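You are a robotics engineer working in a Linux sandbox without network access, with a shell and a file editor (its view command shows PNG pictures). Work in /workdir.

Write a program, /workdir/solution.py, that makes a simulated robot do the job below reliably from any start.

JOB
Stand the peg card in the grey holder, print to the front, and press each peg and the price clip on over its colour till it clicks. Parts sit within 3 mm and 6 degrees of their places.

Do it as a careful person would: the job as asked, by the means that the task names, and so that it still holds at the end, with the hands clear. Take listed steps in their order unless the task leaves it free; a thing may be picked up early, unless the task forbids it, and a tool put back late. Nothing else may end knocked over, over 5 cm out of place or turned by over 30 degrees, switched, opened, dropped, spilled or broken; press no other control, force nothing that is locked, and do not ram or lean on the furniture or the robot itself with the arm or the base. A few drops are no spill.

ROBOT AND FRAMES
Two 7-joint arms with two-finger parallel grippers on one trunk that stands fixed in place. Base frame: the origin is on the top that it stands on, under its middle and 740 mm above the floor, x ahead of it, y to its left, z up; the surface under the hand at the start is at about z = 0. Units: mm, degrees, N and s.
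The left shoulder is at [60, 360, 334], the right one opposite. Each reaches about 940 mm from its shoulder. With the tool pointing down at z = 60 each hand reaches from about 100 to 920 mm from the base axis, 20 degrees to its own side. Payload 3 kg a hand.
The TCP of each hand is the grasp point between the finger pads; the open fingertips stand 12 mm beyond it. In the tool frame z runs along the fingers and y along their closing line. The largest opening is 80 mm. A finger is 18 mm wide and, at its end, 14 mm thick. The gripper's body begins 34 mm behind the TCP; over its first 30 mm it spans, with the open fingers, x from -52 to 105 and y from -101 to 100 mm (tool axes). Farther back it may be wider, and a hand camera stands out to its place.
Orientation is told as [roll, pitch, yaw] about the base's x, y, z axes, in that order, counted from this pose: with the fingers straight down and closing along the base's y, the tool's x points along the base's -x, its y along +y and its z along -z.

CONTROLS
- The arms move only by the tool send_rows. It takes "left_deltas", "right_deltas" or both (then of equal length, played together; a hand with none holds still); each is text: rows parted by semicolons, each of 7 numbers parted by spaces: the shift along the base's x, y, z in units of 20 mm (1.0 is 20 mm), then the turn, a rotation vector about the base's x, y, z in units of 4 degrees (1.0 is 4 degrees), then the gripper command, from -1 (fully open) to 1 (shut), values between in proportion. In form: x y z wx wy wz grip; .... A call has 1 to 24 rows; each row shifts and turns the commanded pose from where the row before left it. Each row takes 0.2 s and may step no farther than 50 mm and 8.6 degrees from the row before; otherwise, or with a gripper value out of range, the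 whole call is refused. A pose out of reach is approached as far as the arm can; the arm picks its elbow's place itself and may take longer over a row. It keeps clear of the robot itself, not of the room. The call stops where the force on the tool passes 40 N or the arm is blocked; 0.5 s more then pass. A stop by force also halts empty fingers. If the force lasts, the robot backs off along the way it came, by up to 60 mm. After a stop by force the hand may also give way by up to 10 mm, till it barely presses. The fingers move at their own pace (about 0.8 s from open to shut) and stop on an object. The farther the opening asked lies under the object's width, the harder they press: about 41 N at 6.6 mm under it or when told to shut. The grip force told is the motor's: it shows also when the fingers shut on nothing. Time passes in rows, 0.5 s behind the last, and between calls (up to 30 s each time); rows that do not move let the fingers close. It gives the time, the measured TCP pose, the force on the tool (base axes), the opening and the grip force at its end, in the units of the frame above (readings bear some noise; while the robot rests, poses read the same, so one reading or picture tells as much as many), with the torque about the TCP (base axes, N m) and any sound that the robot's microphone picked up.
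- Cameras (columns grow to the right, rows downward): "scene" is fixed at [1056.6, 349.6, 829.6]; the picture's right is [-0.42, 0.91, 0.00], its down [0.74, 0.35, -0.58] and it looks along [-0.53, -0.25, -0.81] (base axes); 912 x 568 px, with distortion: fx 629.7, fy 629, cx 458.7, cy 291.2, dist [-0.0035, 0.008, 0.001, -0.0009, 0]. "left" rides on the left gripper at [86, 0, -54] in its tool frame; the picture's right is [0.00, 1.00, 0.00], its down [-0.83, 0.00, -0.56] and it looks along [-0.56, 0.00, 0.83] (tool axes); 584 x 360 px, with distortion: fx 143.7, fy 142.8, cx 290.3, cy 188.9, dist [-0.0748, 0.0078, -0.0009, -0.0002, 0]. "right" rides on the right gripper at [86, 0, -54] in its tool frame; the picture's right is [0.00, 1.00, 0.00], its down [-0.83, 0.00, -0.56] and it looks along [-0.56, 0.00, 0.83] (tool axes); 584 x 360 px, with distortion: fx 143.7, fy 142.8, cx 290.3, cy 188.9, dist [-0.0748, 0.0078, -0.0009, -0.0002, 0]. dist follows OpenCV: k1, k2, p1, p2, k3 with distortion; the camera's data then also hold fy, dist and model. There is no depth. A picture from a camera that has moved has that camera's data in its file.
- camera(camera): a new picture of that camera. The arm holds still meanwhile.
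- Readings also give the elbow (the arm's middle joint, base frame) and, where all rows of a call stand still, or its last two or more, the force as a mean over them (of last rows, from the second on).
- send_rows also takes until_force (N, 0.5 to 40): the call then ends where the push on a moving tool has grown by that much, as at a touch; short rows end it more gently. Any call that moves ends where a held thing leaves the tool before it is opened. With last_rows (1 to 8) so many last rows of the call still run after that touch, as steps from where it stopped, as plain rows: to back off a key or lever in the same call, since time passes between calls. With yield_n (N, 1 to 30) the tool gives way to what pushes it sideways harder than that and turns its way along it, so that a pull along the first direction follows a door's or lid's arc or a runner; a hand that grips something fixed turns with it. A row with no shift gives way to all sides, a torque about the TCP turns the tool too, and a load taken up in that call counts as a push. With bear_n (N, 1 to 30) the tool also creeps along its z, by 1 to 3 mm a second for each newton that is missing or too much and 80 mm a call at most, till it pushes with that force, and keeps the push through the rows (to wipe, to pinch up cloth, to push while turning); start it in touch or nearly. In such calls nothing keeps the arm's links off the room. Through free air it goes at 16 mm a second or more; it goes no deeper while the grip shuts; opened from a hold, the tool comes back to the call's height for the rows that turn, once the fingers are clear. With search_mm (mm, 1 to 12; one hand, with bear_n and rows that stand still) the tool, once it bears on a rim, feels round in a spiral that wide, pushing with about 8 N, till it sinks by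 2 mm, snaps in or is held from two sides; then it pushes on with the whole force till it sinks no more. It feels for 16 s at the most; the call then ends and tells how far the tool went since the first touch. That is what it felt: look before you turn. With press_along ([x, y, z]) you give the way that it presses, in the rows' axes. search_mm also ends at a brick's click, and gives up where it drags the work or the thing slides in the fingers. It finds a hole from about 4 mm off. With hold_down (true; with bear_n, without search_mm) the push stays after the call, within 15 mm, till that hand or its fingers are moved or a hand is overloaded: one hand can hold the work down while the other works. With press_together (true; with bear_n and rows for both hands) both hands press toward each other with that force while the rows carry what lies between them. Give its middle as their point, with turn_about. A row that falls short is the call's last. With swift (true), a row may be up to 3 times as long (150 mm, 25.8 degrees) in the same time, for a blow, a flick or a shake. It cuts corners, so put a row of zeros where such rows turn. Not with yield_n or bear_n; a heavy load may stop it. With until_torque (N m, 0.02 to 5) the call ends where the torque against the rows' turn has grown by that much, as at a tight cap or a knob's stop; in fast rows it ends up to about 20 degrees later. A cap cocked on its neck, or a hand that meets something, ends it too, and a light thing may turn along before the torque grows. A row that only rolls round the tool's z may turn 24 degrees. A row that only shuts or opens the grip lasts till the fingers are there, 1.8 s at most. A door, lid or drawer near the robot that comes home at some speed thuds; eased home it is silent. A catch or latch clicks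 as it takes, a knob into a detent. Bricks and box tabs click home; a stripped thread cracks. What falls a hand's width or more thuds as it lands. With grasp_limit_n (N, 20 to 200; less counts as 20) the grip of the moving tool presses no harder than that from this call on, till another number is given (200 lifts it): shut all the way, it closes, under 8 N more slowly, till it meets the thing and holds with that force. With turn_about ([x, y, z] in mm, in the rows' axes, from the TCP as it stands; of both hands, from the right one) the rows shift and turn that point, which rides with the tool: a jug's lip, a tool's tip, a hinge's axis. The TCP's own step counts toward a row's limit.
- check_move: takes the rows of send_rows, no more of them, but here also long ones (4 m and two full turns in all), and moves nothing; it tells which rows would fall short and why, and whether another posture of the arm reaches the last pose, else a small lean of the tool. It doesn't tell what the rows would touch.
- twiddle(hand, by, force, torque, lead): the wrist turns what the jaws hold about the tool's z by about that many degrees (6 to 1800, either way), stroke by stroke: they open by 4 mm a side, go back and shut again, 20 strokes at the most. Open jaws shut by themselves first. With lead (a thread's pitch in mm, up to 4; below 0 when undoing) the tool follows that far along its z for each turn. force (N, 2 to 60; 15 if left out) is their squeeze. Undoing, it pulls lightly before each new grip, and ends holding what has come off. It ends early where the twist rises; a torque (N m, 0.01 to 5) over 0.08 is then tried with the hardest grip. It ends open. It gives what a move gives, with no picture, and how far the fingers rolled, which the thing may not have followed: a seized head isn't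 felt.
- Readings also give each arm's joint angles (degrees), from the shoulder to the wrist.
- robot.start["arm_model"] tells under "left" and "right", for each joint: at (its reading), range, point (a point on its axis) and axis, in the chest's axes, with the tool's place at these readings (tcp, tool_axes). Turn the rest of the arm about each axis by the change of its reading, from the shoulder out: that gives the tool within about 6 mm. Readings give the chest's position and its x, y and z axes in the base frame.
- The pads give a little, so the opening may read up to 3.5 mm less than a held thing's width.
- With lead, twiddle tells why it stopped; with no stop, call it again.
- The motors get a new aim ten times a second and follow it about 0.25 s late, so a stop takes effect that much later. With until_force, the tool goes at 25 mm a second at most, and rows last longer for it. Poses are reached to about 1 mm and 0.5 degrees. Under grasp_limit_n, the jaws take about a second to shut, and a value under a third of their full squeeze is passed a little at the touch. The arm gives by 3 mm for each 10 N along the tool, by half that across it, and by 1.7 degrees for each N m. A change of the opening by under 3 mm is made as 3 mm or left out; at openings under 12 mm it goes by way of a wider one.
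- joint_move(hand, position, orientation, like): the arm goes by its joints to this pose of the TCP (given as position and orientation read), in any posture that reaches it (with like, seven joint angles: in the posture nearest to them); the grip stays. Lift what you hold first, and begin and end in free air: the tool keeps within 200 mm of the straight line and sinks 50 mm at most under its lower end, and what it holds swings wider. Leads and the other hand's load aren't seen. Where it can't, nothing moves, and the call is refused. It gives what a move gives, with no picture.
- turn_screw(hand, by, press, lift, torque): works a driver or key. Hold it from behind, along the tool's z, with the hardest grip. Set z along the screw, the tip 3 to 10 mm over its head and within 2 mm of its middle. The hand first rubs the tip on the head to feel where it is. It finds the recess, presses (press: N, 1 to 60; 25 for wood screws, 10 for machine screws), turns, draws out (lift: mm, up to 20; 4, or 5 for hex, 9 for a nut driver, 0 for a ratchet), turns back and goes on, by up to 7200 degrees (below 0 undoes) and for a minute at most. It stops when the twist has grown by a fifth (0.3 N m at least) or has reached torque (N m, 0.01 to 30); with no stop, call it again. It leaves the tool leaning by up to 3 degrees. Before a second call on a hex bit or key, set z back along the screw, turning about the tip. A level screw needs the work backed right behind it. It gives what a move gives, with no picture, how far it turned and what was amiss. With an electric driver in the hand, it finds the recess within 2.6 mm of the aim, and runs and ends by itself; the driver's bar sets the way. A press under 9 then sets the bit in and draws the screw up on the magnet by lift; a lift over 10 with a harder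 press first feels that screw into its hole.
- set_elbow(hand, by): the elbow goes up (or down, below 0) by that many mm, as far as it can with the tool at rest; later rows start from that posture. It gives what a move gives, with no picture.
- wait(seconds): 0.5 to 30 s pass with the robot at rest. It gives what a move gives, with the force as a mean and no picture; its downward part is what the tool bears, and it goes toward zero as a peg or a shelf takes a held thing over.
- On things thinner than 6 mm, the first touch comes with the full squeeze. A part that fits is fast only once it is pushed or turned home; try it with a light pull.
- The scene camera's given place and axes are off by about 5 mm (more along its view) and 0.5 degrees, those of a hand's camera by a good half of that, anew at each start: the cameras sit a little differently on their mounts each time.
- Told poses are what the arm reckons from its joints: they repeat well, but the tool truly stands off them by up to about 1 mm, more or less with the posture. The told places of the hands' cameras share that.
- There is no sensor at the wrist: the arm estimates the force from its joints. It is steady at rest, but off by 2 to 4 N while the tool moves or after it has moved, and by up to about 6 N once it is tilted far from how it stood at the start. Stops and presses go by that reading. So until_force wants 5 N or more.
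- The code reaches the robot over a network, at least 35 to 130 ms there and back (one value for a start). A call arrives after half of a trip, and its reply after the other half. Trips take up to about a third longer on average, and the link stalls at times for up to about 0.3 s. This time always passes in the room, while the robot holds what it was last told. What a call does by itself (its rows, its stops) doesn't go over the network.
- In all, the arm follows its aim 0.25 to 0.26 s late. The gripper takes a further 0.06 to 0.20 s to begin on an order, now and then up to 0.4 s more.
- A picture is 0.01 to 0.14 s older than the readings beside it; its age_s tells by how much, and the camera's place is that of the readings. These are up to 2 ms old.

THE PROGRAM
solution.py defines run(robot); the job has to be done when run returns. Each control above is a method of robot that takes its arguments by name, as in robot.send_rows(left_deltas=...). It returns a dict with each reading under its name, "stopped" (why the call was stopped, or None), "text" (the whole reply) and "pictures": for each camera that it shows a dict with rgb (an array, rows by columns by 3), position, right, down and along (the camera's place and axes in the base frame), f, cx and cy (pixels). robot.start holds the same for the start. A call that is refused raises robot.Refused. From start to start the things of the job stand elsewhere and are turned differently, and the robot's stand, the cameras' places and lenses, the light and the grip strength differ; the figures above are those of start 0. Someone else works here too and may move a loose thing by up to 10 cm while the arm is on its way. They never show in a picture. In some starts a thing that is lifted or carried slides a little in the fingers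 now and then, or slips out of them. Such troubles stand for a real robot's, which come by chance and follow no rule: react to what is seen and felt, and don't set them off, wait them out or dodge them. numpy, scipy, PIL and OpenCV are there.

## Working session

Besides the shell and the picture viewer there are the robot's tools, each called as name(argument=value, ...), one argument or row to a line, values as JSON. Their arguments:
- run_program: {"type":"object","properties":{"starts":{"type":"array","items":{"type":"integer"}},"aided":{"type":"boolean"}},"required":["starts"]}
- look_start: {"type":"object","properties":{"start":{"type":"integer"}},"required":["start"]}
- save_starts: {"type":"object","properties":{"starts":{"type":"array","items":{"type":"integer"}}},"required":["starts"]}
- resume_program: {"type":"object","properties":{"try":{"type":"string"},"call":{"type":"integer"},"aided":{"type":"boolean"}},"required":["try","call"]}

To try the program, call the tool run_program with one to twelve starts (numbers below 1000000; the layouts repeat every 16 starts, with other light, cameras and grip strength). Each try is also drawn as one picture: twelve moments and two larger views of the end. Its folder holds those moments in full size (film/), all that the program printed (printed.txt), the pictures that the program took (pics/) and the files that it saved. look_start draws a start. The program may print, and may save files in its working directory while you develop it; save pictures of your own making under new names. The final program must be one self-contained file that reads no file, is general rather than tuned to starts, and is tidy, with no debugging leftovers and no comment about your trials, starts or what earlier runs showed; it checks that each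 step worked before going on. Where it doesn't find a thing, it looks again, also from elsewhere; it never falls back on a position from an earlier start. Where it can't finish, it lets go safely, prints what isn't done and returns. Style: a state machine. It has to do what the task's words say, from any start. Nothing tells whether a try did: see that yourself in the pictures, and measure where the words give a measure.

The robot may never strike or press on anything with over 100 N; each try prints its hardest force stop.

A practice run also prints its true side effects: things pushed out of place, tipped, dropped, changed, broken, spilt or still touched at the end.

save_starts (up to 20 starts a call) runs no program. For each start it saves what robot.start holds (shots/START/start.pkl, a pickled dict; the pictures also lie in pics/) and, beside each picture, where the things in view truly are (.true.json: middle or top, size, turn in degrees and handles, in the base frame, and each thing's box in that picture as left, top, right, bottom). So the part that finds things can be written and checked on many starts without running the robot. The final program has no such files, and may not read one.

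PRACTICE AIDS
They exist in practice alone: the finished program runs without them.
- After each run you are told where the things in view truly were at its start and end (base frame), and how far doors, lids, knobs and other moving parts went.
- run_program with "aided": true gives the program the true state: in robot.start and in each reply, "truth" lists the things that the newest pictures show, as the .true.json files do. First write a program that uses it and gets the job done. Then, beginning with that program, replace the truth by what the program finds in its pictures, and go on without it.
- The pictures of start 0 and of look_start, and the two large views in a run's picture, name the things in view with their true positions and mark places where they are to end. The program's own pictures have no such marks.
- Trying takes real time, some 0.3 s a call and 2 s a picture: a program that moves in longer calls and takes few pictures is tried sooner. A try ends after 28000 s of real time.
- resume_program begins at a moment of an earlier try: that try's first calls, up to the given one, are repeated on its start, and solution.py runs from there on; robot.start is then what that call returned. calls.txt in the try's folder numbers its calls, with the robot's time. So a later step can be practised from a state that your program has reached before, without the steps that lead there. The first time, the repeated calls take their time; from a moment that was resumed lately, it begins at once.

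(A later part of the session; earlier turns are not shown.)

```bash
cd /workdir && ls && wc -l src/* && cat src/10_base.py src/20_shapes.py
```

```text
dev
pics
runs
shots
solution.py
src
start0
  110 src/10_base.py
  193 src/20_shapes.py
  212 src/30_pictures.py
   90 src/40_survey.py
  261 src/45_scene.py
  185 src/50_arm.py
  160 src/60_planner.py
  545 src/70_job.py
 1756 total
"""Stand the peg card in its holder, then press the pegs and the price clip on.

Units are mm, degrees and N. Poses are 4 x 4 matrices in the base frame. A hand's
frame lies at its TCP and equals the base's axes when the fingers point straight down
and close along y: its z runs back along the fingers, and the camera sits on its -x side.
A thing's frame lies at the middle of its foot, with x along the card or rail.
"""
import itertools
from collections import Counter, namedtuple
from contextlib import suppress
from copy import copy
from dataclasses import dataclass, replace
from functools import cached_property, lru_cache

import cv2
import numpy as np
from scipy import ndimage
from scipy.spatial import KDTree
from scipy.spatial.transform import Rotation


# ---------------------------------------------------------------- poses

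def pose(place=(0, 0, 0), yaw=0.0, pitch=0.0, roll=0.0):
    T = np.eye(4)
    T[:3, :3] = Rotation.from_euler('xyz', [roll, pitch, yaw], degrees=True).as_matrix()
    T[:3, 3] = place
    return T


def shift(x=0.0, y=0.0, z=0.0):
    T = np.eye(4)
    T[:3, 3] = x, y, z
    return T


def from_twist(twist):
    T = shift(*twist[:3])
    T[:3, :3] = Rotation.from_rotvec(twist[3:], degrees=True).as_matrix()
    return T


def to_twist(T):
    return np.r_[T[:3, 3], Rotation.from_matrix(T[:3, :3]).as_rotvec(degrees=True)]


def inverse(T):
    return np.linalg.inv(T)


def apply(T, points):
    return np.asarray(points) @ T[:3, :3].T + T[:3, 3]


def yaw_of(T):
    return np.degrees(np.arctan2(T[1, 0], T[0, 0]))


def tilt_of(T):
    return np.degrees(np.arccos(np.clip(T[2, 2], -1, 1)))


def upright(T):
    return pose(T[:3, 3], yaw_of(T))


def facing_like(T, other):
    """The pose, turned half round if that makes it face the way the other does."""
    return T @ pose(yaw=180 * (T[:3, 0] @ other[:3, 0] < 0))


def raised(T, height):
    return shift(z=height) @ T


def at_height(T, z):
    return raised(T, z - T[2, 3])


def wrap(angle, period=360):
    return (angle + period / 2) % period - period / 2


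def distance(A, B):
    return np.linalg.norm(A[:3, 3] - B[:3, 3])


def unit(vectors):
    return vectors / (np.linalg.norm(vectors, axis=-1, keepdims=True) + 1e-9)


def ramp(value, zero, one):
    return np.clip((value - zero) / (one - zero), 0, 1)


def evenly(a, b, step):
    return np.linspace(a, b, int(np.ceil(np.linalg.norm(b - a) / step)) + 1)


def corners(boxes):
    return np.array([corner for box in boxes for corner in itertools.product(*box)])


def box_points(box, step):
    """Points on the faces of a box that is given as three (low, high) pairs."""
    axes = [evenly(low, high, step) for low, high in box]
    grid = np.stack(np.meshgrid(*axes), -1).reshape(-1, 3)
    return grid[np.isclose(grid[:, :, None], np.array(box)).any((1, 2))]


# ---------------------------------------------------------------- shapes of the things

PEG_COLOURS = ('red', 'yellow', 'green', 'blue')
CLIP_COLOUR = 'orange'
BAR_PLACES = [-133.9 + 21 * i for i in range(12)] + [128.0]
CARD_EDGE = 105.0       # height of the card's top edge between its teeth
HOLDER_FLOOR = 8.0
REST_FLOOR = 10.0
RAIL_FLOOR = 12.0
LEAFLET_SLOPE = 0.51    # mm back for each mm up

# Weights of red, green and blue whose sum drops when an edge is crossed outward.
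TONES = {
    'red': (1, -1, 0), 'yellow': (.5, .5, -1), 'green': (-.8, 1, -.6), 'blue': (-1, 0, 1),
    'orange': (1, 0, -1), 'wood': (1, -1, 0), 'grey': (.5, -1, .5), 'light': (.3, .4, .3),
    'paper': (1, -.7, .3), 'navy': (-.6, -.4, 0), 'red bar': (0, -.6, -.4), 'yellow bar': (0, 0, -1),
    'green bar': (-.5, 0, -.5), 'blue bar': (-.7, -.3, 0), 'orange bar': (0, -.2, -.8),
    'dark': (-.3, -.4, -.3),
}


class Shape:
    """Convex solids, and points along the edges by which a camera can place them."""

    def __init__(self, step):
        self.step = step
        self.lines, self.planes, self.cloud = [], [], []

    def edge(self, a, b, faces, outward, tone, outline=False):
        """An outline shows where just one of its two faces does; a mark where the first does."""
        self.lines.append((a, b, faces[0], faces[-1], outward, TONES[tone], [outline] * 3))

    def prism(self, span, profile, tone=None):
        """A convex (y, z) profile drawn out along x."""
        corners = np.c_[np.zeros(len(profile)), profile]
        following = np.roll(corners, -1, 0)
        normals = unit(np.cross(following - corners, (1, 0, 0)))
        normals *= np.sign(normals[0] @ (corners[0] - corners.mean(0)))
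        ends = [(np.array([x, 0., 0.]), np.array([side, 0., 0.]))
                for x, side in zip(sorted(span), (-1, 1))]
        planes = [np.r_[n, -n @ p] for p, n in [*zip(corners, normals), *ends]]
        self.planes.append(planes + planes[:1] * (8 - len(planes)))
        rim = np.vstack([evenly(a, b, max(self.step, 6)) for a, b in zip(corners, following)])
        self.cloud += [rim + x for x in evenly(ends[0][0], ends[1][0], max(self.step, 6))]
        if tone is None:
            return
        for a, b, face, before in zip(corners, following, normals, np.roll(normals, 1, 0)):
            self.edge(a + ends[0][0], a + ends[1][0], (before, face), before + face, tone, True)
            for x, end in ends:
                self.edge(a + x, b + x, (end, face), end + face, tone, True)

    def box(self, x, y, z, tone=None):
        self.prism(x, [(y[0], z[0]), (y[1], z[0]), (y[1], z[1]), (y[0], z[1])], tone)

    def finish(self):
        lines = np.array(self.lines, float)
        lengths = np.linalg.norm(lines[:, 1] - lines[:, 0], axis=1)
        counts = np.round(lengths / self.step - .2).astype(int)
        parts = np.concatenate([(np.arange(n) + .75) / (n + .5) for n in counts])
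        a, b, self.face, self.other_face, self.outward, self.tone, outline = \
            np.repeat(lines, counts, 0).transpose(1, 0, 2)
        self.points = a + parts[:, None] * (b - a)
        self.tangent = unit(b - a)
        self.outline = outline[:, 0] > 0
        self.planes = np.array(self.planes)
        self.cloud = np.unique(np.vstack(self.cloud), axis=0)
        self.bounds = np.c_[self.cloud.min(0), self.cloud.max(0)]
        return self


def card_shape(bar_colours):
    shape, y, front = Shape(7), -1.5, [(0, -1, 0)]
    for x, colour in zip(BAR_PLACES, bar_colours):
        half, tone = 12.6 if colour == CLIP_COLOUR else 6.5, colour + ' bar'
        for side, z in ((-1, 55), (1, 103.2)):
            shape.edge((x + side * half, y, 57), (x + side * half, y, 101), front, (side, 0, 0), tone)
            shape.edge((x - half + 2, y, z), (x + half - 2, y, z), front, (0, 0, side), tone)
    for side, z in ((-1, 23.8), (1, 51.3)):
        shape.edge((-148, y, z), (148, y, z), front, (0, 0, side), 'navy')
    shape.box((-150, 150), (-1.5, 1.5), (0, CARD_EDGE), 'light')
    for x in [place - 10.5 for place in BAR_PLACES[:-1]] + [109.5, 146]:
        shape.box((x - 3, x + 3), (-1.5, 1.5), (CARD_EDGE, 110))
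    return shape.finish()


def holder_shape():
    shape, top = Shape(5), 29.5
    shape.box((-161.4, 161.4), (-21.6, 21.6), (0, HOLDER_FLOOR), 'grey')
    for s in (-1, 1):
        shape.box((s * 161.4, s * 183.7), (-11.7, 11.7), (0, 3.2), 'grey')
        shape.box((-151, 151), (s * 4.1, s * 13.7), (HOLDER_FLOOR, top), 'grey')
        shape.box((s * 153.4, s * 159.9), (-13.7, 13.7), (HOLDER_FLOOR, top), 'grey')
        for y, seen_from, way in ((4.1, (0, 0, 1), -1), (13.7, (0, s * .93, .37), 1)):
            shape.edge((-150, s * y, top), (150, s * y, top), [seen_from], (0, s * way, 0), 'light')
        for x, seen_from, way in ((153.4, (-s * .7, 0, .7), -1), (159.9, (s, 0, 0), 1)):
            shape.edge((s * x, -13, top), (s * x, 13, top), [seen_from], (s * way, 0, 0), 'light')
    return shape.finish()


def slot_depth(colour):
    return 22.0 if colour == CLIP_COLOUR else 38.0


@lru_cache(None)
def part_shape(colour):
    """A peg or, in its colour, the price clip: a head on two legs."""
    shape = Shape(3)
    if colour == CLIP_COLOUR:
        span, head = (-11.75, 11.75), [(5.2, 22), (5.1, 51.6)]
        leg = [(4.2, 0), (5.3, 0), (5.2, 22), (2, 22), (2, 6)]
    else:
        span, head = (-5.75, 5.75), [(7, 38.5), (8.15, 61.5), (6, 67.5)]
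        leg = [(4.8, 0.4), (6.4, 0.4), (8.1, 27), (7, 38.5), (2, 38.5), (2, 8)]
    shape.prism(span, head + [(-y, z) for y, z in reversed(head)], colour)
    for side in (-1, 1):
        shape.prism(span, [(side * y, z) for y, z in leg], colour)
    return shape.finish()


def rail_shape(length):
    shape = Shape(6)
    shape.box((-length / 2, length / 2), (-26, 26), (0, RAIL_FLOOR), 'wood')
    shape.box((-length / 2 + 4, length / 2 - 4), (-1.2, 1.2), (RAIL_FLOOR, 30))
    return shape.finish()


def rest_shape():
    shape = Shape(6)
    shape.box((-100, 100), (-26, 26), (0, REST_FLOOR), 'wood')
    for x, y in itertools.product((-1, 1), repeat=2):
        shape.box((x * 56, x * 94), (y * 2, y * 16), (REST_FLOOR, 28))
    return shape.finish()


def leaflet_shape():
    shape = Shape(10)
    shape.prism((-210, 210), [(0, 0), (2, 0), (265 * LEAFLET_SLOPE + 2, 265), (265 * LEAFLET_SLOPE, 265)], 'paper')
    return shape.finish()


def pads_shape(opening):
    """The black pads of the fingers, as the camera on their own hand sees them."""
    shape, near = Shape(1.5), [(-1, 0, 0)]
    for side in (-1, 1):
        inner, outer = side * (opening / 2 + 2.5), side * (opening / 2 + 9.05)
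        shape.box((-9, 9), (inner, outer), (-9, 5.45))
        shape.edge((-9, inner, -9), (-9, outer, -9), near, (0, 0, -1), 'dark')
        shape.edge((9, inner, 5.45), (9, outer, 5.45), near, (0, 0, 1), 'dark')
        shape.edge((-9, outer, -8), (-9, outer, 5), near, (0, side, 0), 'dark')
    return shape.finish()


def hand_boxes(opening):
    """Boxes round the fingers, the body, the camera with its clamp, and the wrist."""
    inner = opening / 2
    fingers = [((-half, half), sorted((side * inner, side * (inner + thick))), z)
               for side in (-1, 1)
               for half, thick, z in ((9, 14, (-12, 9)), (10, 21, (9, 20)), (11, 28, (20, 34)))]
    return np.array(fingers + [((-32, 32), (-102, 102), (34, 100)), ((30, 52), (-25, 25), (45, 100)),
                               ((-96, -30), (-25, 25), (46.5, 115)), ((-107, -96), (-25, 25), (58, 115)),
                               ((-55, 55), (-55, 55), (100, 250))])


class Thing:
    def __init__(self, name, shape, T, colour=None):
        self.name, self.shape, self.T, self.colour = name, shape, T, colour
        self.riders = ()        # things that sit on it and move with it

    @property
    def cloud(self):
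        return apply(self.T, self.shape.cloud)

    @property
    def middle(self):
        return self.T @ shift(*self.shape.bounds.mean(1))

    def move_to(self, T):
        for rider in self.riders:
            rider.T = T @ inverse(self.T) @ rider.T
        self.T = T

    def first_hit(self, eye, points):
        """The share of the way from the eye to each point at which the thing is met."""
        back, planes = inverse(self.T), self.shape.planes
        eye, points = apply(back, eye), apply(back, points)
        rate = planes[..., :3] @ (points - eye).T
        rate[np.abs(rate) < 1e-9] = 1e-9
        share = -(planes[..., :3] @ eye + planes[..., 3])[..., None] / rate
        enter = np.where(rate < 0, share, 0).max(1)
        leave = np.where(rate > 0, share, np.inf).min(1)
        return np.where(enter < leave, enter, np.inf).min(0)
```

```bash
cd /workdir && cat src/30_pictures.py src/40_survey.py
```

```text
# ---------------------------------------------------------------- pictures

TABLE_COLOUR = np.array([122., 148., 120.])     # each picture is balanced to make the top this
MOUNT_ERROR = np.array([3, 3, 4, .3, .3, .3])
POSE_ERROR = np.array([.3, .3, .3, .05, .05, .05])
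ON_TABLE = (20, 20, 0, 0, 0, 10)                # play of a thing that stands on a known level
NEARLY_KNOWN = (2, 2, 0, 0, 0, 1)

# Points on edges, how their pixels change across the edge as they move, the offsets
# found there in pixels, how many pixels were searched, and a weight for each.
Edges = namedtuple('Edges', 'points gradient offset searched weight')


def told_pose(data):
    u, _, vt = np.linalg.svd(np.array([data['right'], data['down'], data['along']]).T)
    T = shift(*data['position'])
    T[:3, :3] = u @ vt
    return T


class Picture:
    """A picture with its lens. mount is the camera's error, shared by all its pictures."""

    def __init__(self, data, mount, hand=None, opening=0.0):
        self.data, self.mount, self.hand, self.opening = data, mount, hand, opening
        self.told = told_pose(data)
        self.slack = np.zeros(6)
        self.free = np.ones(data['rgb'].shape[:2], np.float32)
        self.mask(apply(hand, box_points(box + [-1, 1], 12)) for box in hand_boxes(opening)[:7] if hand is not None)
        self.rgb = data['rgb'].astype(np.float32)
        self.balance()

    def mask(self, clouds):
        """Leave out the pixels that these convex clouds of points cover."""
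        free = self.free.copy()
        for cloud in clouds:
            cv2.fillConvexPoly(free, cv2.convexHull(self.project(cloud).round().astype(np.int32)), 0)
        self.free = cv2.erode(free, np.ones((5, 5)), borderValue=0)
        return self

    def without(self, things):
        return copy(self).mask(thing.cloud for thing in things)

    def balance(self):
        pixels = self.project(box_points(((150, 900), (-390, 390), (0, 0)), 15))
        colours = self.read(self.rgb, pixels)[self.shows(pixels)]
        green = 1 - colours[:, ::2].mean(1) / (colours[:, 1] + 1)
        top = colours[(green > .09) & (green < .4)]
        if len(top) > 30:
            self.rgb *= (TABLE_COLOUR / np.median(top, 0)).astype(np.float32)

    @property
    def T(self):
        return self.told @ from_twist(self.mount + self.slack)

    @property
    def pads(self):
        """The pads go with the camera wherever the arm truly is, so they tell its mount alone."""
        return Thing('pads', pads_shape(self.opening), self.T @ inverse(self.told @ from_twist(self.mount)) @ self.hand)

    def project(self, points):
        data, local = self.data, apply(inverse(self.T), points)
        depth = np.maximum(local[..., 2], .2 * np.hypot(local[..., 0], local[..., 1]) + 1e-6)
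        x, y = local[..., 0] / depth, local[..., 1] / depth
        k1, k2, p1, p2, k3 = data.get('dist', np.zeros(5))
        r2 = x * x + y * y
        gain = 1 + r2 * (k1 + r2 * (k2 + r2 * k3))
        u = data['f'] * (x * gain + 2 * p1 * x * y + p2 * (r2 + 2 * x * x))
        v = data.get('fy', data['f']) * (y * gain + p1 * (r2 + 2 * y * y) + 2 * p2 * x * y)
        return np.stack([u + data['cx'] - .5, v + data['cy'] - .5], -1)

    @staticmethod
    def read(image, pixels, method=cv2.INTER_LINEAR):
        grid = pixels.astype(np.float32).reshape(-1, pixels.shape[-2], 2)
        return cv2.remap(image, grid, None, method).reshape(pixels.shape[:-1] + image.shape[2:])

    def shows(self, pixels):
        return self.read(self.free, pixels) > .9

    @cached_property
    def colours(self):
        """For each colour's name, how much (0 to 1) each pixel is of that colour."""
        h, s, v = cv2.split(cv2.cvtColor(self.rgb / 255, cv2.COLOR_RGB2HSV))
        green = 1 - self.rgb[..., ::2].mean(2) / (self.rgb[..., 1] + 1)

        def hue(middle, half, soft):
            return ramp(np.abs(wrap(h - middle)), half + soft, half - soft)

        vivid = ramp(s * v, .45, .56)
        return {
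            'red': hue(2, 15, 3) * ramp(s, .35, .5),
            'yellow': hue(54, 13, 2) * ramp(s, .45, .6),
            'green': hue(125, 35, 10) * ramp(s, .33, .47),
            'blue': hue(215, 20, 6) * ramp(s, .3, .45),
            'orange': hue(27, 9, 2) * np.maximum(vivid, ramp(s, .86, .94) * ramp(v, .35, .45)),
            'wood': hue(33, 11, 4) * ramp(s, .28, .42) * (1 - vivid),
            'grey': ramp(green, .13, .07) * ramp(s, .35, .22) * ramp(v, .58, .48),
            'white': ramp(green, .13, .08) * ramp(s, .32, .22) * ramp(v, .45, .6),
            'table': hue(118, 35, 10) * ramp(green, .09, .13) * ramp(s, .47, .33),
        }

    def edges(self, thing, others, reach, on_hand=False):
        """Where the thing's edges truly lie, up to reach mm from where its pose puts them."""
        shape, R, eye = thing.shape, thing.T[:3, :3], self.T[:3, 3]
        points = apply(thing.T, shape.points)
        view = unit(eye - points)
        facing, other = np.sum(shape.face @ R.T * view, 1), np.sum(shape.other_face @ R.T * view, 1)
        keep = np.where(shape.outline, facing * other < 0, facing > .15)
        keep = np.flatnonzero(keep & (self.shows(self.project(points)) | on_hand))
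        points, tangent = points[keep], shape.tangent[keep] @ R.T
        out = unit(np.cross(tangent, view[keep]))
        out *= np.sign(np.sum(out * (shape.outward[keep] @ R.T), 1))[:, None]
        nearly = 1 - 1 / np.linalg.norm(eye - points, axis=1)
        seen = thing.first_hit(eye, points) > nearly
        seen &= ~shape.outline[keep] | np.isinf(thing.first_hit(eye, points + .7 * out))
        for cover, side in itertools.product(others, (-1.5, 1.5)):
            if cover is not thing:
                seen &= cover.first_hit(eye, points + side * out) > nearly
        if seen.sum() < 3:
            return None
        points, tangent, out, tone = points[seen], tangent[seen], out[seen], shape.tone[keep][seen]

        pixels, *moved = self.project(points + np.r_[np.zeros((1, 3)), np.eye(3) / 10][:, None])
        rates = np.stack(moved - pixels, -1) * 10
        along = np.einsum('nij,nj->ni', rates, tangent)
        density, along = np.linalg.norm(along, axis=1) * shape.step, unit(along)
        across = along[:, ::-1] * [1, -1]
        scale = np.einsum('ni,nij,nj->n', across, rates, out)
        across *= np.sign(scale)[:, None]
        searched = np.clip(reach * np.abs(scale), 1.5, 12)
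        steps = np.linspace(-1, 1, 25)
        offsets = searched[:, None] * steps
        drop = 0
        for side, aside in itertools.product((-1, 1), (-1, 0, 1)):
            at = (pixels + aside * along)[:, None] + (offsets + .8 * side)[..., None] * across[:, None]
            drop = drop - side / 3 * np.einsum('nkc,nc->nk', self.read(self.rgb, at, cv2.INTER_CUBIC), tone)
        drop *= self.shows(pixels[:, None] + offsets[..., None] * across[:, None]) | on_hand
        peak = (drop[:, 1:-1] >= drop[:, :-2]) & (drop[:, 1:-1] > drop[:, 2:])
        score = np.where(peak, drop[:, 1:-1] * np.exp(-.7 * steps[1:-1] ** 2), 0)
        rows, best = np.arange(len(score)), score.argmax(1) + 1
        before, top, after = (drop[rows, best + k] for k in (-1, 0, 1))
        between = (before - after) / np.minimum(before - 2 * top + after, -1e-6) / 2
        found = score.max(1) > 4
        offset = np.where(found, offsets[rows, best] + between * searched / 12, searched)
        weight = found * top ** 2 / (top ** 2 + 15 ** 2) * np.minimum(1, density / 2.5)
        return Edges(points, np.einsum('ni,nij->nj', across, rates), offset, searched, weight)


def twist_rates(T, points, gradient):
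    local = gradient @ T[:3, :3]
    return np.hstack([local, np.radians(np.cross(apply(inverse(T), points), local))])


def add_edges(equations, found, frames):
    """Add edges to normal equations in the twists of some frames, given as (number, pose, sign)."""
    points, gradient, offset, searched, weight = found
    rates = np.hstack([sign * twist_rates(T, points, gradient) for _, T, sign in frames])
    columns = [6 * number + i for number, _, _ in frames for i in range(6)]
    weight = 4 * weight / (1 + (offset / (.3 * searched)) ** 2)
    equations[np.ix_(columns, columns + [-1])] += (rates.T * weight) @ np.c_[rates, offset]


def fit(pictures, play, others=(), reaches=(6, 4, 2.5, 1.5, 1.5), calibrate=False, pivot=np.eye(4)):
    """Move things until their edges lie on those in the pictures.

    play tells for each thing how far it may shift along and turn about the axes of the
    pivot, which is a pose in the thing's frame. With calibrate, the mount of the camera
    that took the pictures is corrected too. Gives for each thing the share of its visible
    edge points that found their edge.
    """
    things = list(play)
    pieces = [(i, thing, piece) for i, thing in enumerate(things) for piece in (thing, *thing.riders)]
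    others, mount = {*others, *things}, len(things)
    first = [thing.T @ pivot for thing in things]
    spread = [*play.values(), MOUNT_ERROR * calibrate] + [POSE_ERROR * (len(pictures) > 1)] * len(pictures)
    stiffness = np.maximum(np.concatenate(spread), 1e-4) ** -2.
    for reach in reaches:
        state = np.concatenate([to_twist(inverse(T) @ thing.T @ pivot) for T, thing in zip(first, things)]
                               + [pictures[0].mount * calibrate] + [p.slack for p in pictures])
        equations = np.c_[np.diag(stiffness), -stiffness * state]
        hits = {thing: [] for thing in things}
        for k, picture in enumerate(pictures):
            camera = [(mount, picture.T, -1), (mount + 1 + k, picture.T, -1)]
            if calibrate and (found := picture.edges(picture.pads, (), min(reach, 6), on_hand=True)):
                add_edges(equations, found, camera[:1])
            for i, thing, piece in pieces:
                if found := picture.edges(piece, others, reach):
                    add_edges(equations, found, [(i, thing.T @ pivot, 1)] + camera)
                    hits[thing].extend((np.abs(found.offset) < 1) & (found.weight > 0))
        steps = np.linalg.solve(equations[:, :-1], equations[:, -1]).reshape(-1, 6)
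        for thing, step in zip(things, steps):
            thing.move_to(thing.T @ pivot @ from_twist(step) @ inverse(pivot))
        pictures[0].mount += steps[mount] * calibrate
        for picture, step in zip(pictures, steps[mount + 1:]):
            picture.slack += step
    return {thing: np.sum(found) / max(len(found), 8) for thing, found in hits.items()}


def best_fit(pictures, thing, guesses, play, others, reaches, enough=.88, pivot=np.eye(4)):
    """Fit the thing from one guess after another, and keep the best. Gives its share of edges."""
    best, best_T = 0.0, thing.T
    for guess in guesses:
        thing.move_to(guess)
        seen = fit(pictures, {thing: play}, others, reaches, pivot=pivot)[thing]
        if seen > best:
            best, best_T = seen, thing.T
        if best > enough:
            break
    thing.move_to(best_T)
    return best


# ---------------------------------------------------------------- finding the things

def probes(colour, xs, ys, z, weight):
    return [(colour, x, y, z, weight / (len(xs) * len(ys))) for x in xs for y in ys]


def spread(half, count):
    return np.linspace(-half, half, count)


def plinth_probes(colour, half_length, half_width, z, count):
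    """A low block of one colour with bare table round it."""
    xs = spread(half_length - 6, count)
    return (probes(colour, xs, spread(half_width - 6, 2), z, .7)
            + probes('table', xs, spread(half_width + 14, 2), 0, .3)
            + probes(colour, xs, spread(half_width + 14, 2), z, -.4)
            + probes(colour, spread(half_length + 8, 2), spread(half_width - 6, 2), z, -.2))


HOLDER_PROBES = plinth_probes('grey', 162, 20, 10, 12)
RAIL_PROBES = plinth_probes('wood', 110, 26, RAIL_FLOOR, 8)
CLIP_PROBES = ([probe for z in (30, 45, 59) for probe in probes(CLIP_COLOUR, spread(8, 3), [0], z, 1 / 3)]
               + probes(CLIP_COLOUR, spread(8, 3), spread(12, 2), 62, -.3))
CARD_PROBES = (probes('blue', spread(142, 12), [0], REST_FLOOR + 37, .35)
               + probes('white', spread(130, 2), [0], REST_FLOOR + 14, .15)
               + probes(CLIP_COLOUR, BAR_PLACES[-1] + spread(6, 3), [0], REST_FLOOR + 68, .15)
               + probes(CLIP_COLOUR, BAR_PLACES[-1] + spread(6, 3), [0], REST_FLOOR + 94, .15)
               + [probe for colour in PEG_COLOURS for z in (68, 94)
                  for probe in probes(colour, BAR_PLACES[:-1], [0], REST_FLOOR + z, .2)])
LEAFLET_PROBES = (probes('table', spread(195, 6), [-14], 0, .3)
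                  + probes('table', spread(195, 6), [7], 14, -.3)
                  + [probe for z in (14, 80, 160) for y in [z * LEAFLET_SLOPE]
                     for probe in probes('white', spread(198, 5), [y], z, .1)
                     + probes('table', spread(198, 2), [y], z, -.4)
                     + probes('table', spread(225, 2), [y], z, .2)])


class Plan:
    """Maps of the table on which several pictures vote for a colour at a height."""

    CELL = 3.0
    CORNER = np.array([30., -510.])
    SIZE = (340, 350)

    def __init__(self, pictures):
        self.pictures, self.pixels, self.layers = pictures, {}, {}
        self.cells = self.CORNER + self.CELL * np.indices(self.SIZE)[::-1].transpose(1, 2, 0)

    def layer(self, colour, z):
        if z not in self.pixels:
            points = np.dstack([self.cells, np.full(self.SIZE, z)])
            self.pixels[z] = [picture.project(points) for picture in self.pictures]
        if (colour, z) not in self.layers:
            votes = voters = 0
            for picture, pixels in zip(self.pictures, self.pixels[z]):
                shown = picture.shows(pixels)
                votes = votes + shown * picture.read(picture.colours[colour], pixels)
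                voters = voters + shown
            self.layers[colour, z] = (votes / np.maximum(voters, 2)).astype(np.float32)
        return self.layers[colour, z]

    def near(self, thing, margin):
        """The cells within a margin of the ground that a thing covers."""
        outline = (thing.cloud[:, :2] - self.CORNER) / self.CELL
        outside = np.ones(self.SIZE, np.uint8)
        cv2.fillConvexPoly(outside, cv2.convexHull(outline.round().astype(np.int32)), 0)
        return cv2.distanceTransform(outside, cv2.DIST_L2, 5) * self.CELL <= margin

    def search(self, pattern, yaws, least, count=1, apart=0.0, barred=None):
        """The best poses on the table for a pattern of probes."""
        pad = int(max(np.hypot(x, y) for _, x, y, _, _ in pattern) / self.CELL) + 2
        padded = {(colour, z): np.pad(self.layer(colour, z), pad) for colour, _, _, z, _ in pattern}
        best, best_yaw = np.full(self.SIZE, -1, np.float32), np.zeros(self.SIZE)
        for yaw in yaws:
            score, turn = np.zeros(self.SIZE, np.float32), pose(yaw=yaw)[:2, :2]
            for colour, x, y, z, weight in pattern:
                i, j = pad + np.round(turn @ (x, y) / self.CELL).astype(int)
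                score += np.float32(weight) * padded[colour, z][j:j + self.SIZE[0], i:i + self.SIZE[1]]
            best_yaw[score > best] = yaw
            best = np.maximum(best, score)
        if barred is not None:
            best[barred] = -1
        found = []
        while len(found) < count and best.max() > least:
            cell = np.unravel_index(best.argmax(), self.SIZE)
            found.append(pose((*self.cells[cell], 0), best_yaw[cell]))
            best[np.linalg.norm(self.cells - self.cells[cell], axis=2) <= apart] = -1
        return found
```

```bash
cd /workdir && cat src/45_scene.py src/50_arm.py
```

```text
WIDE_SEARCH = (20, 14, 10, 6, 4, 3, 2.5, 2.5)
WELL_SEEN, PARTLY_SEEN = .62, .3        # shares of a thing's edges that are found
STANDING = (2, 1, .5, 3, .1, .3)        # play of the card in the holder
LEANING = (.3, .2, 0, 3, 0, .15)
RIDING = (4, .5, 4, .5, 5, .5)          # play of a part on the card
ANYHOW = (10, 10, 10, 20, 20, 20)


def colour_votes(pictures, colour, points):
    """The mean vote of the pictures for a colour, over the last but one axis of points."""
    votes = voters = 0
    for picture in pictures:
        pixels = picture.project(points)
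        shown = picture.shows(pixels)
        votes = votes + (shown * picture.read(picture.colours[colour], pixels)).sum(-1)
        voters = voters + shown.sum(-1)
    return votes / np.maximum(voters, 2)


def colour_blob(pictures, colour, spot):
    """The pose, with z along it, of the patch near a spot that all pictures see in a colour; or None."""
    cells = spot + np.moveaxis(np.mgrid[-56:57:4, -56:57:4, -56:57:4], 0, -1)
    votes = colour_votes(pictures, colour, cells.reshape(-1, 1, 3)).reshape(cells.shape[:3])
    blobs, count = ndimage.label((votes > .7) & (cells[..., 2] > 0), np.ones((3, 3, 3)))
    if not count:
        return None
    nearness = np.exp(-np.linalg.norm(cells - spot, axis=-1) / 15)
    body = cells[blobs == 1 + ndimage.sum(nearness, blobs, range(1, count + 1)).argmax()]
    x, y, z = np.linalg.svd(body - body.mean(0), full_matrices=False)[2][0]
    return pose(body.mean(0), *np.degrees([np.arctan2(y, x), np.arctan2(np.hypot(x, y), z)]))


def right_way_up(pictures, part):
    """Above 0 if the dark slot is at the foot of the part as it is placed, and a dark price at its head."""
    half_length, half_width, top = part.shape.bounds[:, 1]
    marks = [(0, half_length, 2, 1)] + [(90, half_width, 7, -1)] * (part.colour == CLIP_COLOUR)
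    zs, contrasts = np.linspace(6, top / 2 - 6, 12), []
    for picture, side, (turn, depth, half, sign) in itertools.product(pictures, (0, 180), marks):
        face = part.T @ pose(yaw=side + turn) @ shift(depth)
        if face[:3, 0] @ unit(picture.T[:3, 3] - part.middle[:3, 3]) > .25:
            pixels = picture.project(apply(face, [[(0, y, z) for y in spread(half, 7)] for z in (*zs, *(top - zs))]))
            foot, head = picture.read(picture.rgb, pixels).max(2).min(1).reshape(2, -1).mean(1)
            contrasts.append(sign * (head - foot) / (head + foot + 1))
    return np.mean(contrasts or 0)


def gap_between(a, b):
    """The least distance from the points of one thing to the box round another."""
    points, (low, high) = apply(inverse(b.T) @ a.T, a.shape.cloud), b.shape.bounds.T
    return np.linalg.norm(points - np.clip(points, low, high), axis=1).min()


def new_part(colour, T):
    return Thing('price clip' if colour == CLIP_COLOUR else f'{colour} peg', part_shape(colour), T, colour)


class Scene:
    """What is known of the things on the table."""

    def __init__(self):
        self.holder = self.card = self.rest = self.leaflet = None
        self.bar_colours = []
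        self.rails = []
        self.waiting = []       # parts that are not on the card
        self.mounted = {}       # parts on the card, by their bar

    def things(self, *but):
        known = [self.holder, self.card, self.rest, self.leaflet,
                 *self.rails, *self.waiting, *self.mounted.values()]
        return [thing for thing in known if thing and thing not in but]

    @property
    def card_seat(self):
        return self.holder.T @ shift(z=HOLDER_FLOOR)

    @property
    def upright_card(self):
        """The card can lean and slide a little in the holder. This is its pose without the lean."""
        return self.card_seat @ shift((inverse(self.card_seat) @ self.card.T)[0, 3])

    def seat(self, bar, like=None):
        """The place of a part on the card; with like, the way round that is nearer to that pose."""
        T = self.card.T @ shift(BAR_PLACES[bar], 0, CARD_EDGE - slot_depth(self.bar_colours[bar]))
        return T if like is None else facing_like(T, like)

    def seats(self, bar):
        """A peg may sit either way round; the clip keeps its front to the front."""
        turns = (0,) if self.bar_colours[bar] == CLIP_COLOUR else (0, 180)
        return [self.seat(bar) @ pose(yaw=turn) for turn in turns]

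    def is_new(self, part):
        return all(distance(part.middle, other.middle) > 20 for other in self.things() if other.colour == part.colour)

    def lacks(self, colour):
        known = [part.colour for part in (*self.waiting, *self.mounted.values())]
        return known.count(colour) < self.bar_colours.count(colour)

    def bar_under(self, part):
        """The bare bar over which a part stands astride the card, or None."""
        x, y, z = apply(inverse(self.card.T) @ part.T, (0, 0, slot_depth(part.colour)))
        bar = int(np.abs(BAR_PLACES - x).argmin())
        astride = abs(x - BAR_PLACES[bar]) < 8 and abs(y) < 4 and -4 < z - CARD_EDGE < 30
        straight = tilt_of(part.T) < (35 if self.bar_colours[bar] == part.colour else 8)
        return bar if astride and straight and bar not in self.mounted else None

    def free_spots(self):
        """Places in the middle of the table and before the card, the roomiest first."""
        spots = box_points(((380, 680), (-280, 280), (0, 0)), 50)
        spots = spots[apply(inverse(self.holder.T), spots)[:, 1] < -110]
        cloud = np.vstack([thing.cloud for thing in self.things()])
        room, _ = KDTree(cloud[:, :2]).query(spots[:, :2])
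        return spots[np.argsort(-room)]

    def survey(self, pictures, card_stands):
        """Find all things in pictures that one hand took from several places."""
        if card_stands:
            if self.place_standing_card(pictures) < PARTLY_SEEN:
                raise Trouble('the card is not seen in the holder')
            fit(pictures, {self.card: STANDING}, self.things(), WIDE_SEARCH[2:], calibrate=True)
        else:
            self.find_holder_and_card(pictures)
        plan = Plan(pictures)
        self.find_leaflet(plan)
        self.find_waiting_parts(plan)
        plain = [self.card, *self.rails, *self.waiting] + [self.holder] * (not self.card_in_holder)
        fit(pictures, dict.fromkeys(plain, NEARLY_KNOWN), self.things(), (2, 2), calibrate=True)

    @property
    def card_in_holder(self):
        return distance(self.card.T, self.card_seat) < 12

    def find_holder_and_card(self, pictures):
        plan = Plan(pictures)
        holders = plan.search(HOLDER_PROBES, range(-90, 90, 3), .35)
        cards = plan.search(CARD_PROBES, range(0, 360, 3), .2)
        if not ((holders or self.holder) and cards):
            raise Trouble('the holder or the card is not in sight')
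        holder, T = self.holder or Thing('holder', holder_shape(), holders[0]), cards[0] @ shift(z=REST_FLOOR)
        for _ in range(2):
            bars = apply(T, [[(x, -1.5, z) for z in (65, 80, 95)] for x in BAR_PLACES[:-1]])
            votes = np.array([colour_votes(pictures, colour, bars) for colour in PEG_COLOURS])
            colours = [PEG_COLOURS[i] for i in votes.argmax(0)] + [CLIP_COLOUR]
            card = Thing('card', card_shape(colours), T)
            unknown = [card] if self.holder else [card, holder]
            seen = fit(pictures, dict.fromkeys(unknown, ON_TABLE), [holder], WIDE_SEARCH, calibrate=True)
            T = card.T
        if min(seen.values()) < WELL_SEEN:
            raise Trouble('the holder or the card is not seen clearly')
        self.holder, self.card, self.bar_colours = holder, card, colours
        holder.T, card.riders = facing_like(holder.T, T), self.mounted.values()
        if not (self.rest and self.card_in_holder):
            self.rest = Thing('card rest', rest_shape(), T @ shift(z=-REST_FLOOR))

    def place_standing_card(self, pictures, play=STANDING):
        """Gives the share of the card, with the parts on it, that is seen standing in the holder."""
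        guesses = [self.card.T] + [self.upright_card @ pose(roll=lean) for lean in (0, 3, -3)]
        return best_fit(pictures, self.card, guesses, play, self.things(), (8, 5, 3, 2, 2), .8)

    def riding_poses(self, part, bar):
        """Poses in which a part may sit astride the card near a bar."""
        notch = facing_like(self.card.T @ shift(BAR_PLACES[bar], 0, CARD_EDGE), part.T)
        return [notch @ pose((x, 0, z), 0, tilt) @ shift(z=-slot_depth(part.colour))
                for x in (0, 6, -6) for tilt in (0, 12, -12) for z in (0, 8, 16)]

    def place_mounted_part(self, pictures, bar):
        """Gives the share of a part that is seen on the card, at or near its seat."""
        part = self.mounted[bar]
        return best_fit(pictures, part, [part.T] + self.riding_poses(part, bar), RIDING, self.things(),
                        (5, 4, 3, 2, 2), .78)

    def find_leaflet(self, plan):
        front = round(yaw_of(self.holder.T))
        behind = (plan.cells - self.holder.T[:2, 3]) @ self.holder.T[:2, 1] > 30
        guesses = plan.search(LEAFLET_PROBES, range(front - 39, front + 40, 3), .1, 3, 40, ~behind)
        if guesses:
            self.leaflet = Thing('leaflet', leaflet_shape(), guesses[0])
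            best_fit(plan.pictures, self.leaflet, guesses, ON_TABLE, self.things(), (30, 30) + WIDE_SEARCH)

    def find_waiting_parts(self, plan):
        known, self.rails, self.waiting = self.waiting, [], []
        barred = plan.near(self.rest, 20) | plan.near(self.card, 20)
        for T in plan.search(RAIL_PROBES, range(-90, 90, 3), .4, 4, 60, barred):
            self.try_rail(plan.pictures, 220, [T], PEG_COLOURS)
        for T in plan.search(CLIP_PROBES, range(-90, 90, 15), .3, 2, 40, barred):
            self.try_rail(plan.pictures, 60, [T @ pose(yaw=yaw) for yaw in range(0, 180, 30)], [CLIP_COLOUR])
        for part in filter(self.is_new, known):
            if fit(plan.pictures, {part: np.zeros(6)}, self.things(), (4,))[part] > WELL_SEEN:
                self.waiting.append(part)

    def try_rail(self, pictures, length, guesses, colours):
        """Keep the guess at a rail that the pictures bear out best, with the parts on it."""
        best, best_score = None, 0
        for T in guesses:
            rail = Thing('rail', rail_shape(length), T)
            fit(pictures, {rail: ON_TABLE}, self.things(), WIDE_SEARCH)
            rail.T = facing_like(rail.T, self.holder.T)
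            if any(gap_between(rail, other) == 0 for other in self.rails):
                continue
            parts = self.parts_on(rail, pictures, colours)
            seen = fit(pictures, dict.fromkeys([rail] + parts, NEARLY_KNOWN), self.things(), (4, 3, 2))
            parts = [part for part in parts if seen[part] > .5]
            score = sum(seen[thing] for thing in [rail] + parts)
            if seen[rail] > WELL_SEEN and score > best_score:
                best, best_score = (rail, parts), score
        if best:
            self.rails.append(best[0])
            self.waiting += best[1]

    def stray_spots(self, pictures, colour):
        """Places on the card's edge and on the table where a colour shows outside the known things."""
        coloured = self.things(self.holder, self.rest, *self.rails)
        plan = Plan([picture.without(coloured) for picture in pictures])
        edge = apply(self.card.T, [[(x, 0, z) for z in (122, 128)] for x in spread(150, 61)])
        votes = colour_votes(plan.pictures, colour, edge)
        spots = [edge[votes.argmax(), 0]] if votes.max() > .5 else []
        barred = (np.abs(plan.cells - (530, 0)) > (430, 420)).any(2)
        for z in (8, 30):
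            for T in plan.search(probes(colour, spread(3, 2), spread(3, 2), z, 1), [0], .4, 2, 60, barred):
                barred |= np.linalg.norm(plan.cells - T[:2, 3], axis=2) < 50
                spots.append(at_height(T, z)[:3, 3])
        return spots

    def find_stray(self, pictures, colour, spot):
        """The part of that colour near a spot, however it lies; or None."""
        blob = colour_blob(pictures, colour, spot)
        if blob is None:
            return None
        part, found = new_part(colour, np.eye(4)), []
        middle = part.middle
        guesses = [raised(blob, z) @ pose(yaw=spin, roll=end) @ inverse(middle)
                   for z in (0, -14) for spin in (0, 45, 90, 135) for end in (0, 180)]
        x, y, z = apply(inverse(self.card.T), blob[:3, 3])
        if abs(y) < 15 and z > CARD_EDGE - 20:
            guesses += self.riding_poses(part, np.abs(BAR_PLACES - x).argmin())[:9]
        for part.T in guesses:
            seen = fit(pictures, {part: ANYHOW}, self.things(), (10, 7, 5, 4, 3, 2, 2), pivot=middle)[part]
            found.append((seen + .4 * right_way_up(pictures, part), seen, part.T))
        _, seen, part.T = max(found, key=lambda each: each[0])
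        note('stray', colour, [round(float(seen), 2)], part.middle[:3, 3], part.T[:3, 2], part.T[:3, 1])
        self.found = found  # DEV
        return part if seen > .75 else None

    @staticmethod
    def parts_on(rail, pictures, colours):
        xs = np.arange(*rail.shape.bounds[0] + (5, -5))
        scores = []
        for colour in colours:
            half, _, top = part_shape(colour).bounds[:, 1]
            inside, beside = (
                colour_votes(pictures, colour, apply(rail.T, [
                    [(x + dx, 0, RAIL_FLOOR + top - dz) for dx in offsets for dz in (5, 15, 25)] for x in xs]))
                for offsets in (spread(half - 2, 3), spread(half + 10, 2)))
            scores.append(inside - .3 * beside)
        scores, parts = np.array(scores), []
        while scores.max() > .35:
            colour, at = np.unravel_index(scores.argmax(), scores.shape)
            parts.append(new_part(colours[colour], rail.T @ shift(xs[at], 0, RAIL_FLOOR)))
            scores[:, np.abs(xs - xs[at]) < 26] = 0
        return parts


# ---------------------------------------------------------------- arms

ROW_SHIFT, ROW_TURN, CALL_ROWS = 44.0, 7.8, 24
WRIST = (88.0, 0.0, 207.0)      # the forearm's end in the wrist's frame
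WRIST_RANGE = (200.0, 708.0)    # its distance from the shoulder
ROLL_RANGE = 160.0


class Trouble(Exception):
    """A step did not go as planned."""


def step_between(A, B):
    """The shift and the rotation vector, in the base's axes, that lead from A to B."""
    return B[:3, 3] - A[:3, 3], to_twist(B @ inverse(A))[3:]


def stepped(T, move, turn):
    return from_twist(np.r_[T[:3, 3] + move, turn]) @ shift(*-T[:3, 3]) @ T


def line(A, B, step=ROW_SHIFT):
    """The poses after A on the straight way to B."""
    move, turn = step_between(A, B)
    count = int(max(np.linalg.norm(move) / step, np.linalg.norm(turn) / ROW_TURN)) + 1
    return [stepped(A, part * move, part * turn) for part in np.arange(1, count + 1) / count]


class Arm:
    """One arm with its hand and camera. Both arms share the newest readings."""

    def __init__(self, robot, name, readings):
        self.robot, self.name, self.readings = robot, name, readings
        self.shoulder = np.add(readings['chest position'], readings['arm_model'][name]['point'][1])
        self.side = np.sign(self.shoulder[1])
        self.asked_opening = self.opening
        self.mount = np.zeros(6)
        self.heard = ''
        self.held = None
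        self.strain = np.zeros(6)       # by how much the commanded pose leads the hand

    def reading(self, key):
        return self.readings[f'{self.name}_{key}']

    @property
    def T(self):
        return pose(self.reading('position'), *self.reading('orientation')[::-1])

    @property
    def opening(self):
        return self.reading('gripper_width')

    @property
    def force(self):
        return np.array(self.reading('ft_force'))

    @property
    def holds(self):
        return self.held is not None and abs(self.opening - self.held.width) < self.held.tolerance

    @property
    def twisted(self):
        """Moves by rows wind the upper arm up little by little, toward the ends of its joints."""
        return abs(self.reading('joint angles')[2]) > 85

    def to_polar(self, T):
        """Bearing and range from the shoulder, height, the wrist's roll, and two leans."""
        x, y, _ = T[:3, 3] - self.shoulder
        bearing = np.degrees(np.arctan2(y, x))
        yaw = np.degrees(np.arctan2(T[1, 0] - T[0, 1], T[0, 0] + T[1, 1]))
        lean = to_twist(pose(yaw=-yaw) @ T)[3:5]
        return np.r_[bearing, np.hypot(x, y), T[2, 3], wrap(yaw - bearing + 45 * self.side), lean]

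    def from_polar(self, bearing, radius, z, roll, *lean):
        return (pose((*self.shoulder[:2], z), bearing) @ pose((radius, 0, 0), roll - 45 * self.side)
                @ from_twist(np.r_[0, 0, 0, lean, 0]))

    def swing(self, A, B):
        """The poses after A on an arc round the shoulder to B, within the wrist's range."""
        a, b = self.to_polar(A), self.to_polar(B)
        bearing, radius, z, roll, *lean = b - a
        length = np.linalg.norm([np.radians(bearing) * max(a[1], b[1]), radius, z])
        turn = abs(bearing + roll) + np.linalg.norm(lean)
        count = int(max(length / ROW_SHIFT, turn / ROW_TURN)) + 1
        return [self.from_polar(*q) for q in np.linspace(a, b, count + 1)[1:]]

    def from_nearer_shoulder(self, T):
        return np.r_[T[:2, 3] - np.copysign(self.shoulder[:2], T[:2, 3]), 0]

    def roll_to(self, T):
        return abs(self.to_polar(T)[3] - self.to_polar(self.T)[3])

    def wrist_frame(self, T):
        """The hand's frame, rolled till its x points toward the shoulder."""
        x, y, _ = apply(inverse(T), self.shoulder)
        return T @ pose(yaw=np.degrees(np.arctan2(y, x)))

    def spans(self, T):
        """Whether the arm's lengths and the wrist's roll allow this pose."""
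        stretch = np.linalg.norm(apply(self.wrist_frame(T), WRIST) - self.shoulder)
        return WRIST_RANGE[0] < stretch < WRIST_RANGE[1] and abs(self.to_polar(T)[3]) < ROLL_RANGE

    def rows(self, poses):
        """The rows that lead from the first pose through the others, as a named argument."""
        grip = np.clip(1 - self.asked_opening / 40, -1, 1)
        steps = [step_between(A, B) for A, B in zip(poses, poses[1:])]
        text = '; '.join(' '.join(f'{v:.5f}' for v in (*move / 20, *turn / 4, grip)) for move, turn in steps)
        return {f'{self.name}_deltas': text}

    def can_follow(self, legs):
        """Ask the robot whether the legs, each a list of poses, are in reach one after another."""
        for stride in itertools.count(1):
            poses = [T for leg in legs for T in leg[::-stride][::-1]]
            if len(poses) <= CALL_ROWS:
                break
        try:
            return 'fall short' not in self.robot.check_move(**self.rows([self.T] + poses))['text']
        except self.robot.Refused:
            return False

    def follow(self, poses, **options):
        """Move through the poses. Gives why the move was stopped, or None."""
        poses, self.heard = [self.T] + poses, ''
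        for i in range(0, len(poses) - 1, CALL_ROWS):
            reply = self.robot.send_rows(**self.rows(poses[i:i + CALL_ROWS + 1]), **options)
            self.readings.update(reply)
            self.heard += str(reply.get('heard') or '')
            if self.held:
                self.held.thing.T = self.T @ inverse(self.held.T)
            if reply['stopped']:
                return reply['stopped']
        return None

    def travel(self, poses):
        stopped = self.follow(poses)
        if stopped or distance(self.T, poses[-1]) > 12:
            raise Trouble(f'the {self.name} hand did not arrive: {stopped or "out of reach"}')

    def reposture(self, goal, joints):
        """Go by the joints, high above the table, which also untwists the arm."""
        orientation = Rotation.from_matrix(goal[:3, :3]).as_euler('xyz', degrees=True)
        try:
            self.readings.update(self.robot.joint_move(
                hand=self.name, position=goal[:3, 3].tolist(), orientation=orientation.tolist(), like=joints))
        except self.robot.Refused:
            self.travel(self.swing(self.T, goal))

    def move(self, goal, step=ROW_SHIFT, **options):
        return self.follow(line(self.T, goal, step), **options)

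    def settle(self, goal, within=.8):
        """Make a short move in free air, and correct it if the hand is not quite there."""
        for _ in range(2):
            move, turn = step_between(self.T, goal)
            if max(np.linalg.norm(move), np.linalg.norm(turn)) > within and self.move(goal, 8):
                raise Trouble(f'the {self.name} hand was stopped')

    def push(self, goal):
        """Move a few mm against a load, under which the arm gives way."""
        stopped = self.move(goal, 3)
        self.strain = (self.strain + np.concatenate(step_between(self.T, goal))) * (not stopped)
        return stopped

    def relax(self):
        """Take the load off that pushing has built up, and stay in place."""
        self.move(stepped(self.T, *-self.strain.reshape(2, 3)), 4)
        self.strain = np.zeros(6)

    def set_opening(self, width):
        self.asked_opening = width
        self.move(self.T)

    def look(self):
        data = self.robot.camera(camera=self.name)['pictures'][self.name]
        return Picture(data, self.mount, self.T, self.opening)

    def calibrate(self):
        """Correct the camera's mount by the pads, as they show at two openings."""
        pictures = []
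        for opening in (30, 80):
            self.set_opening(opening)
            pictures.append(self.look())
        fit(pictures, {}, (), WIDE_SEARCH, calibrate=True)
```

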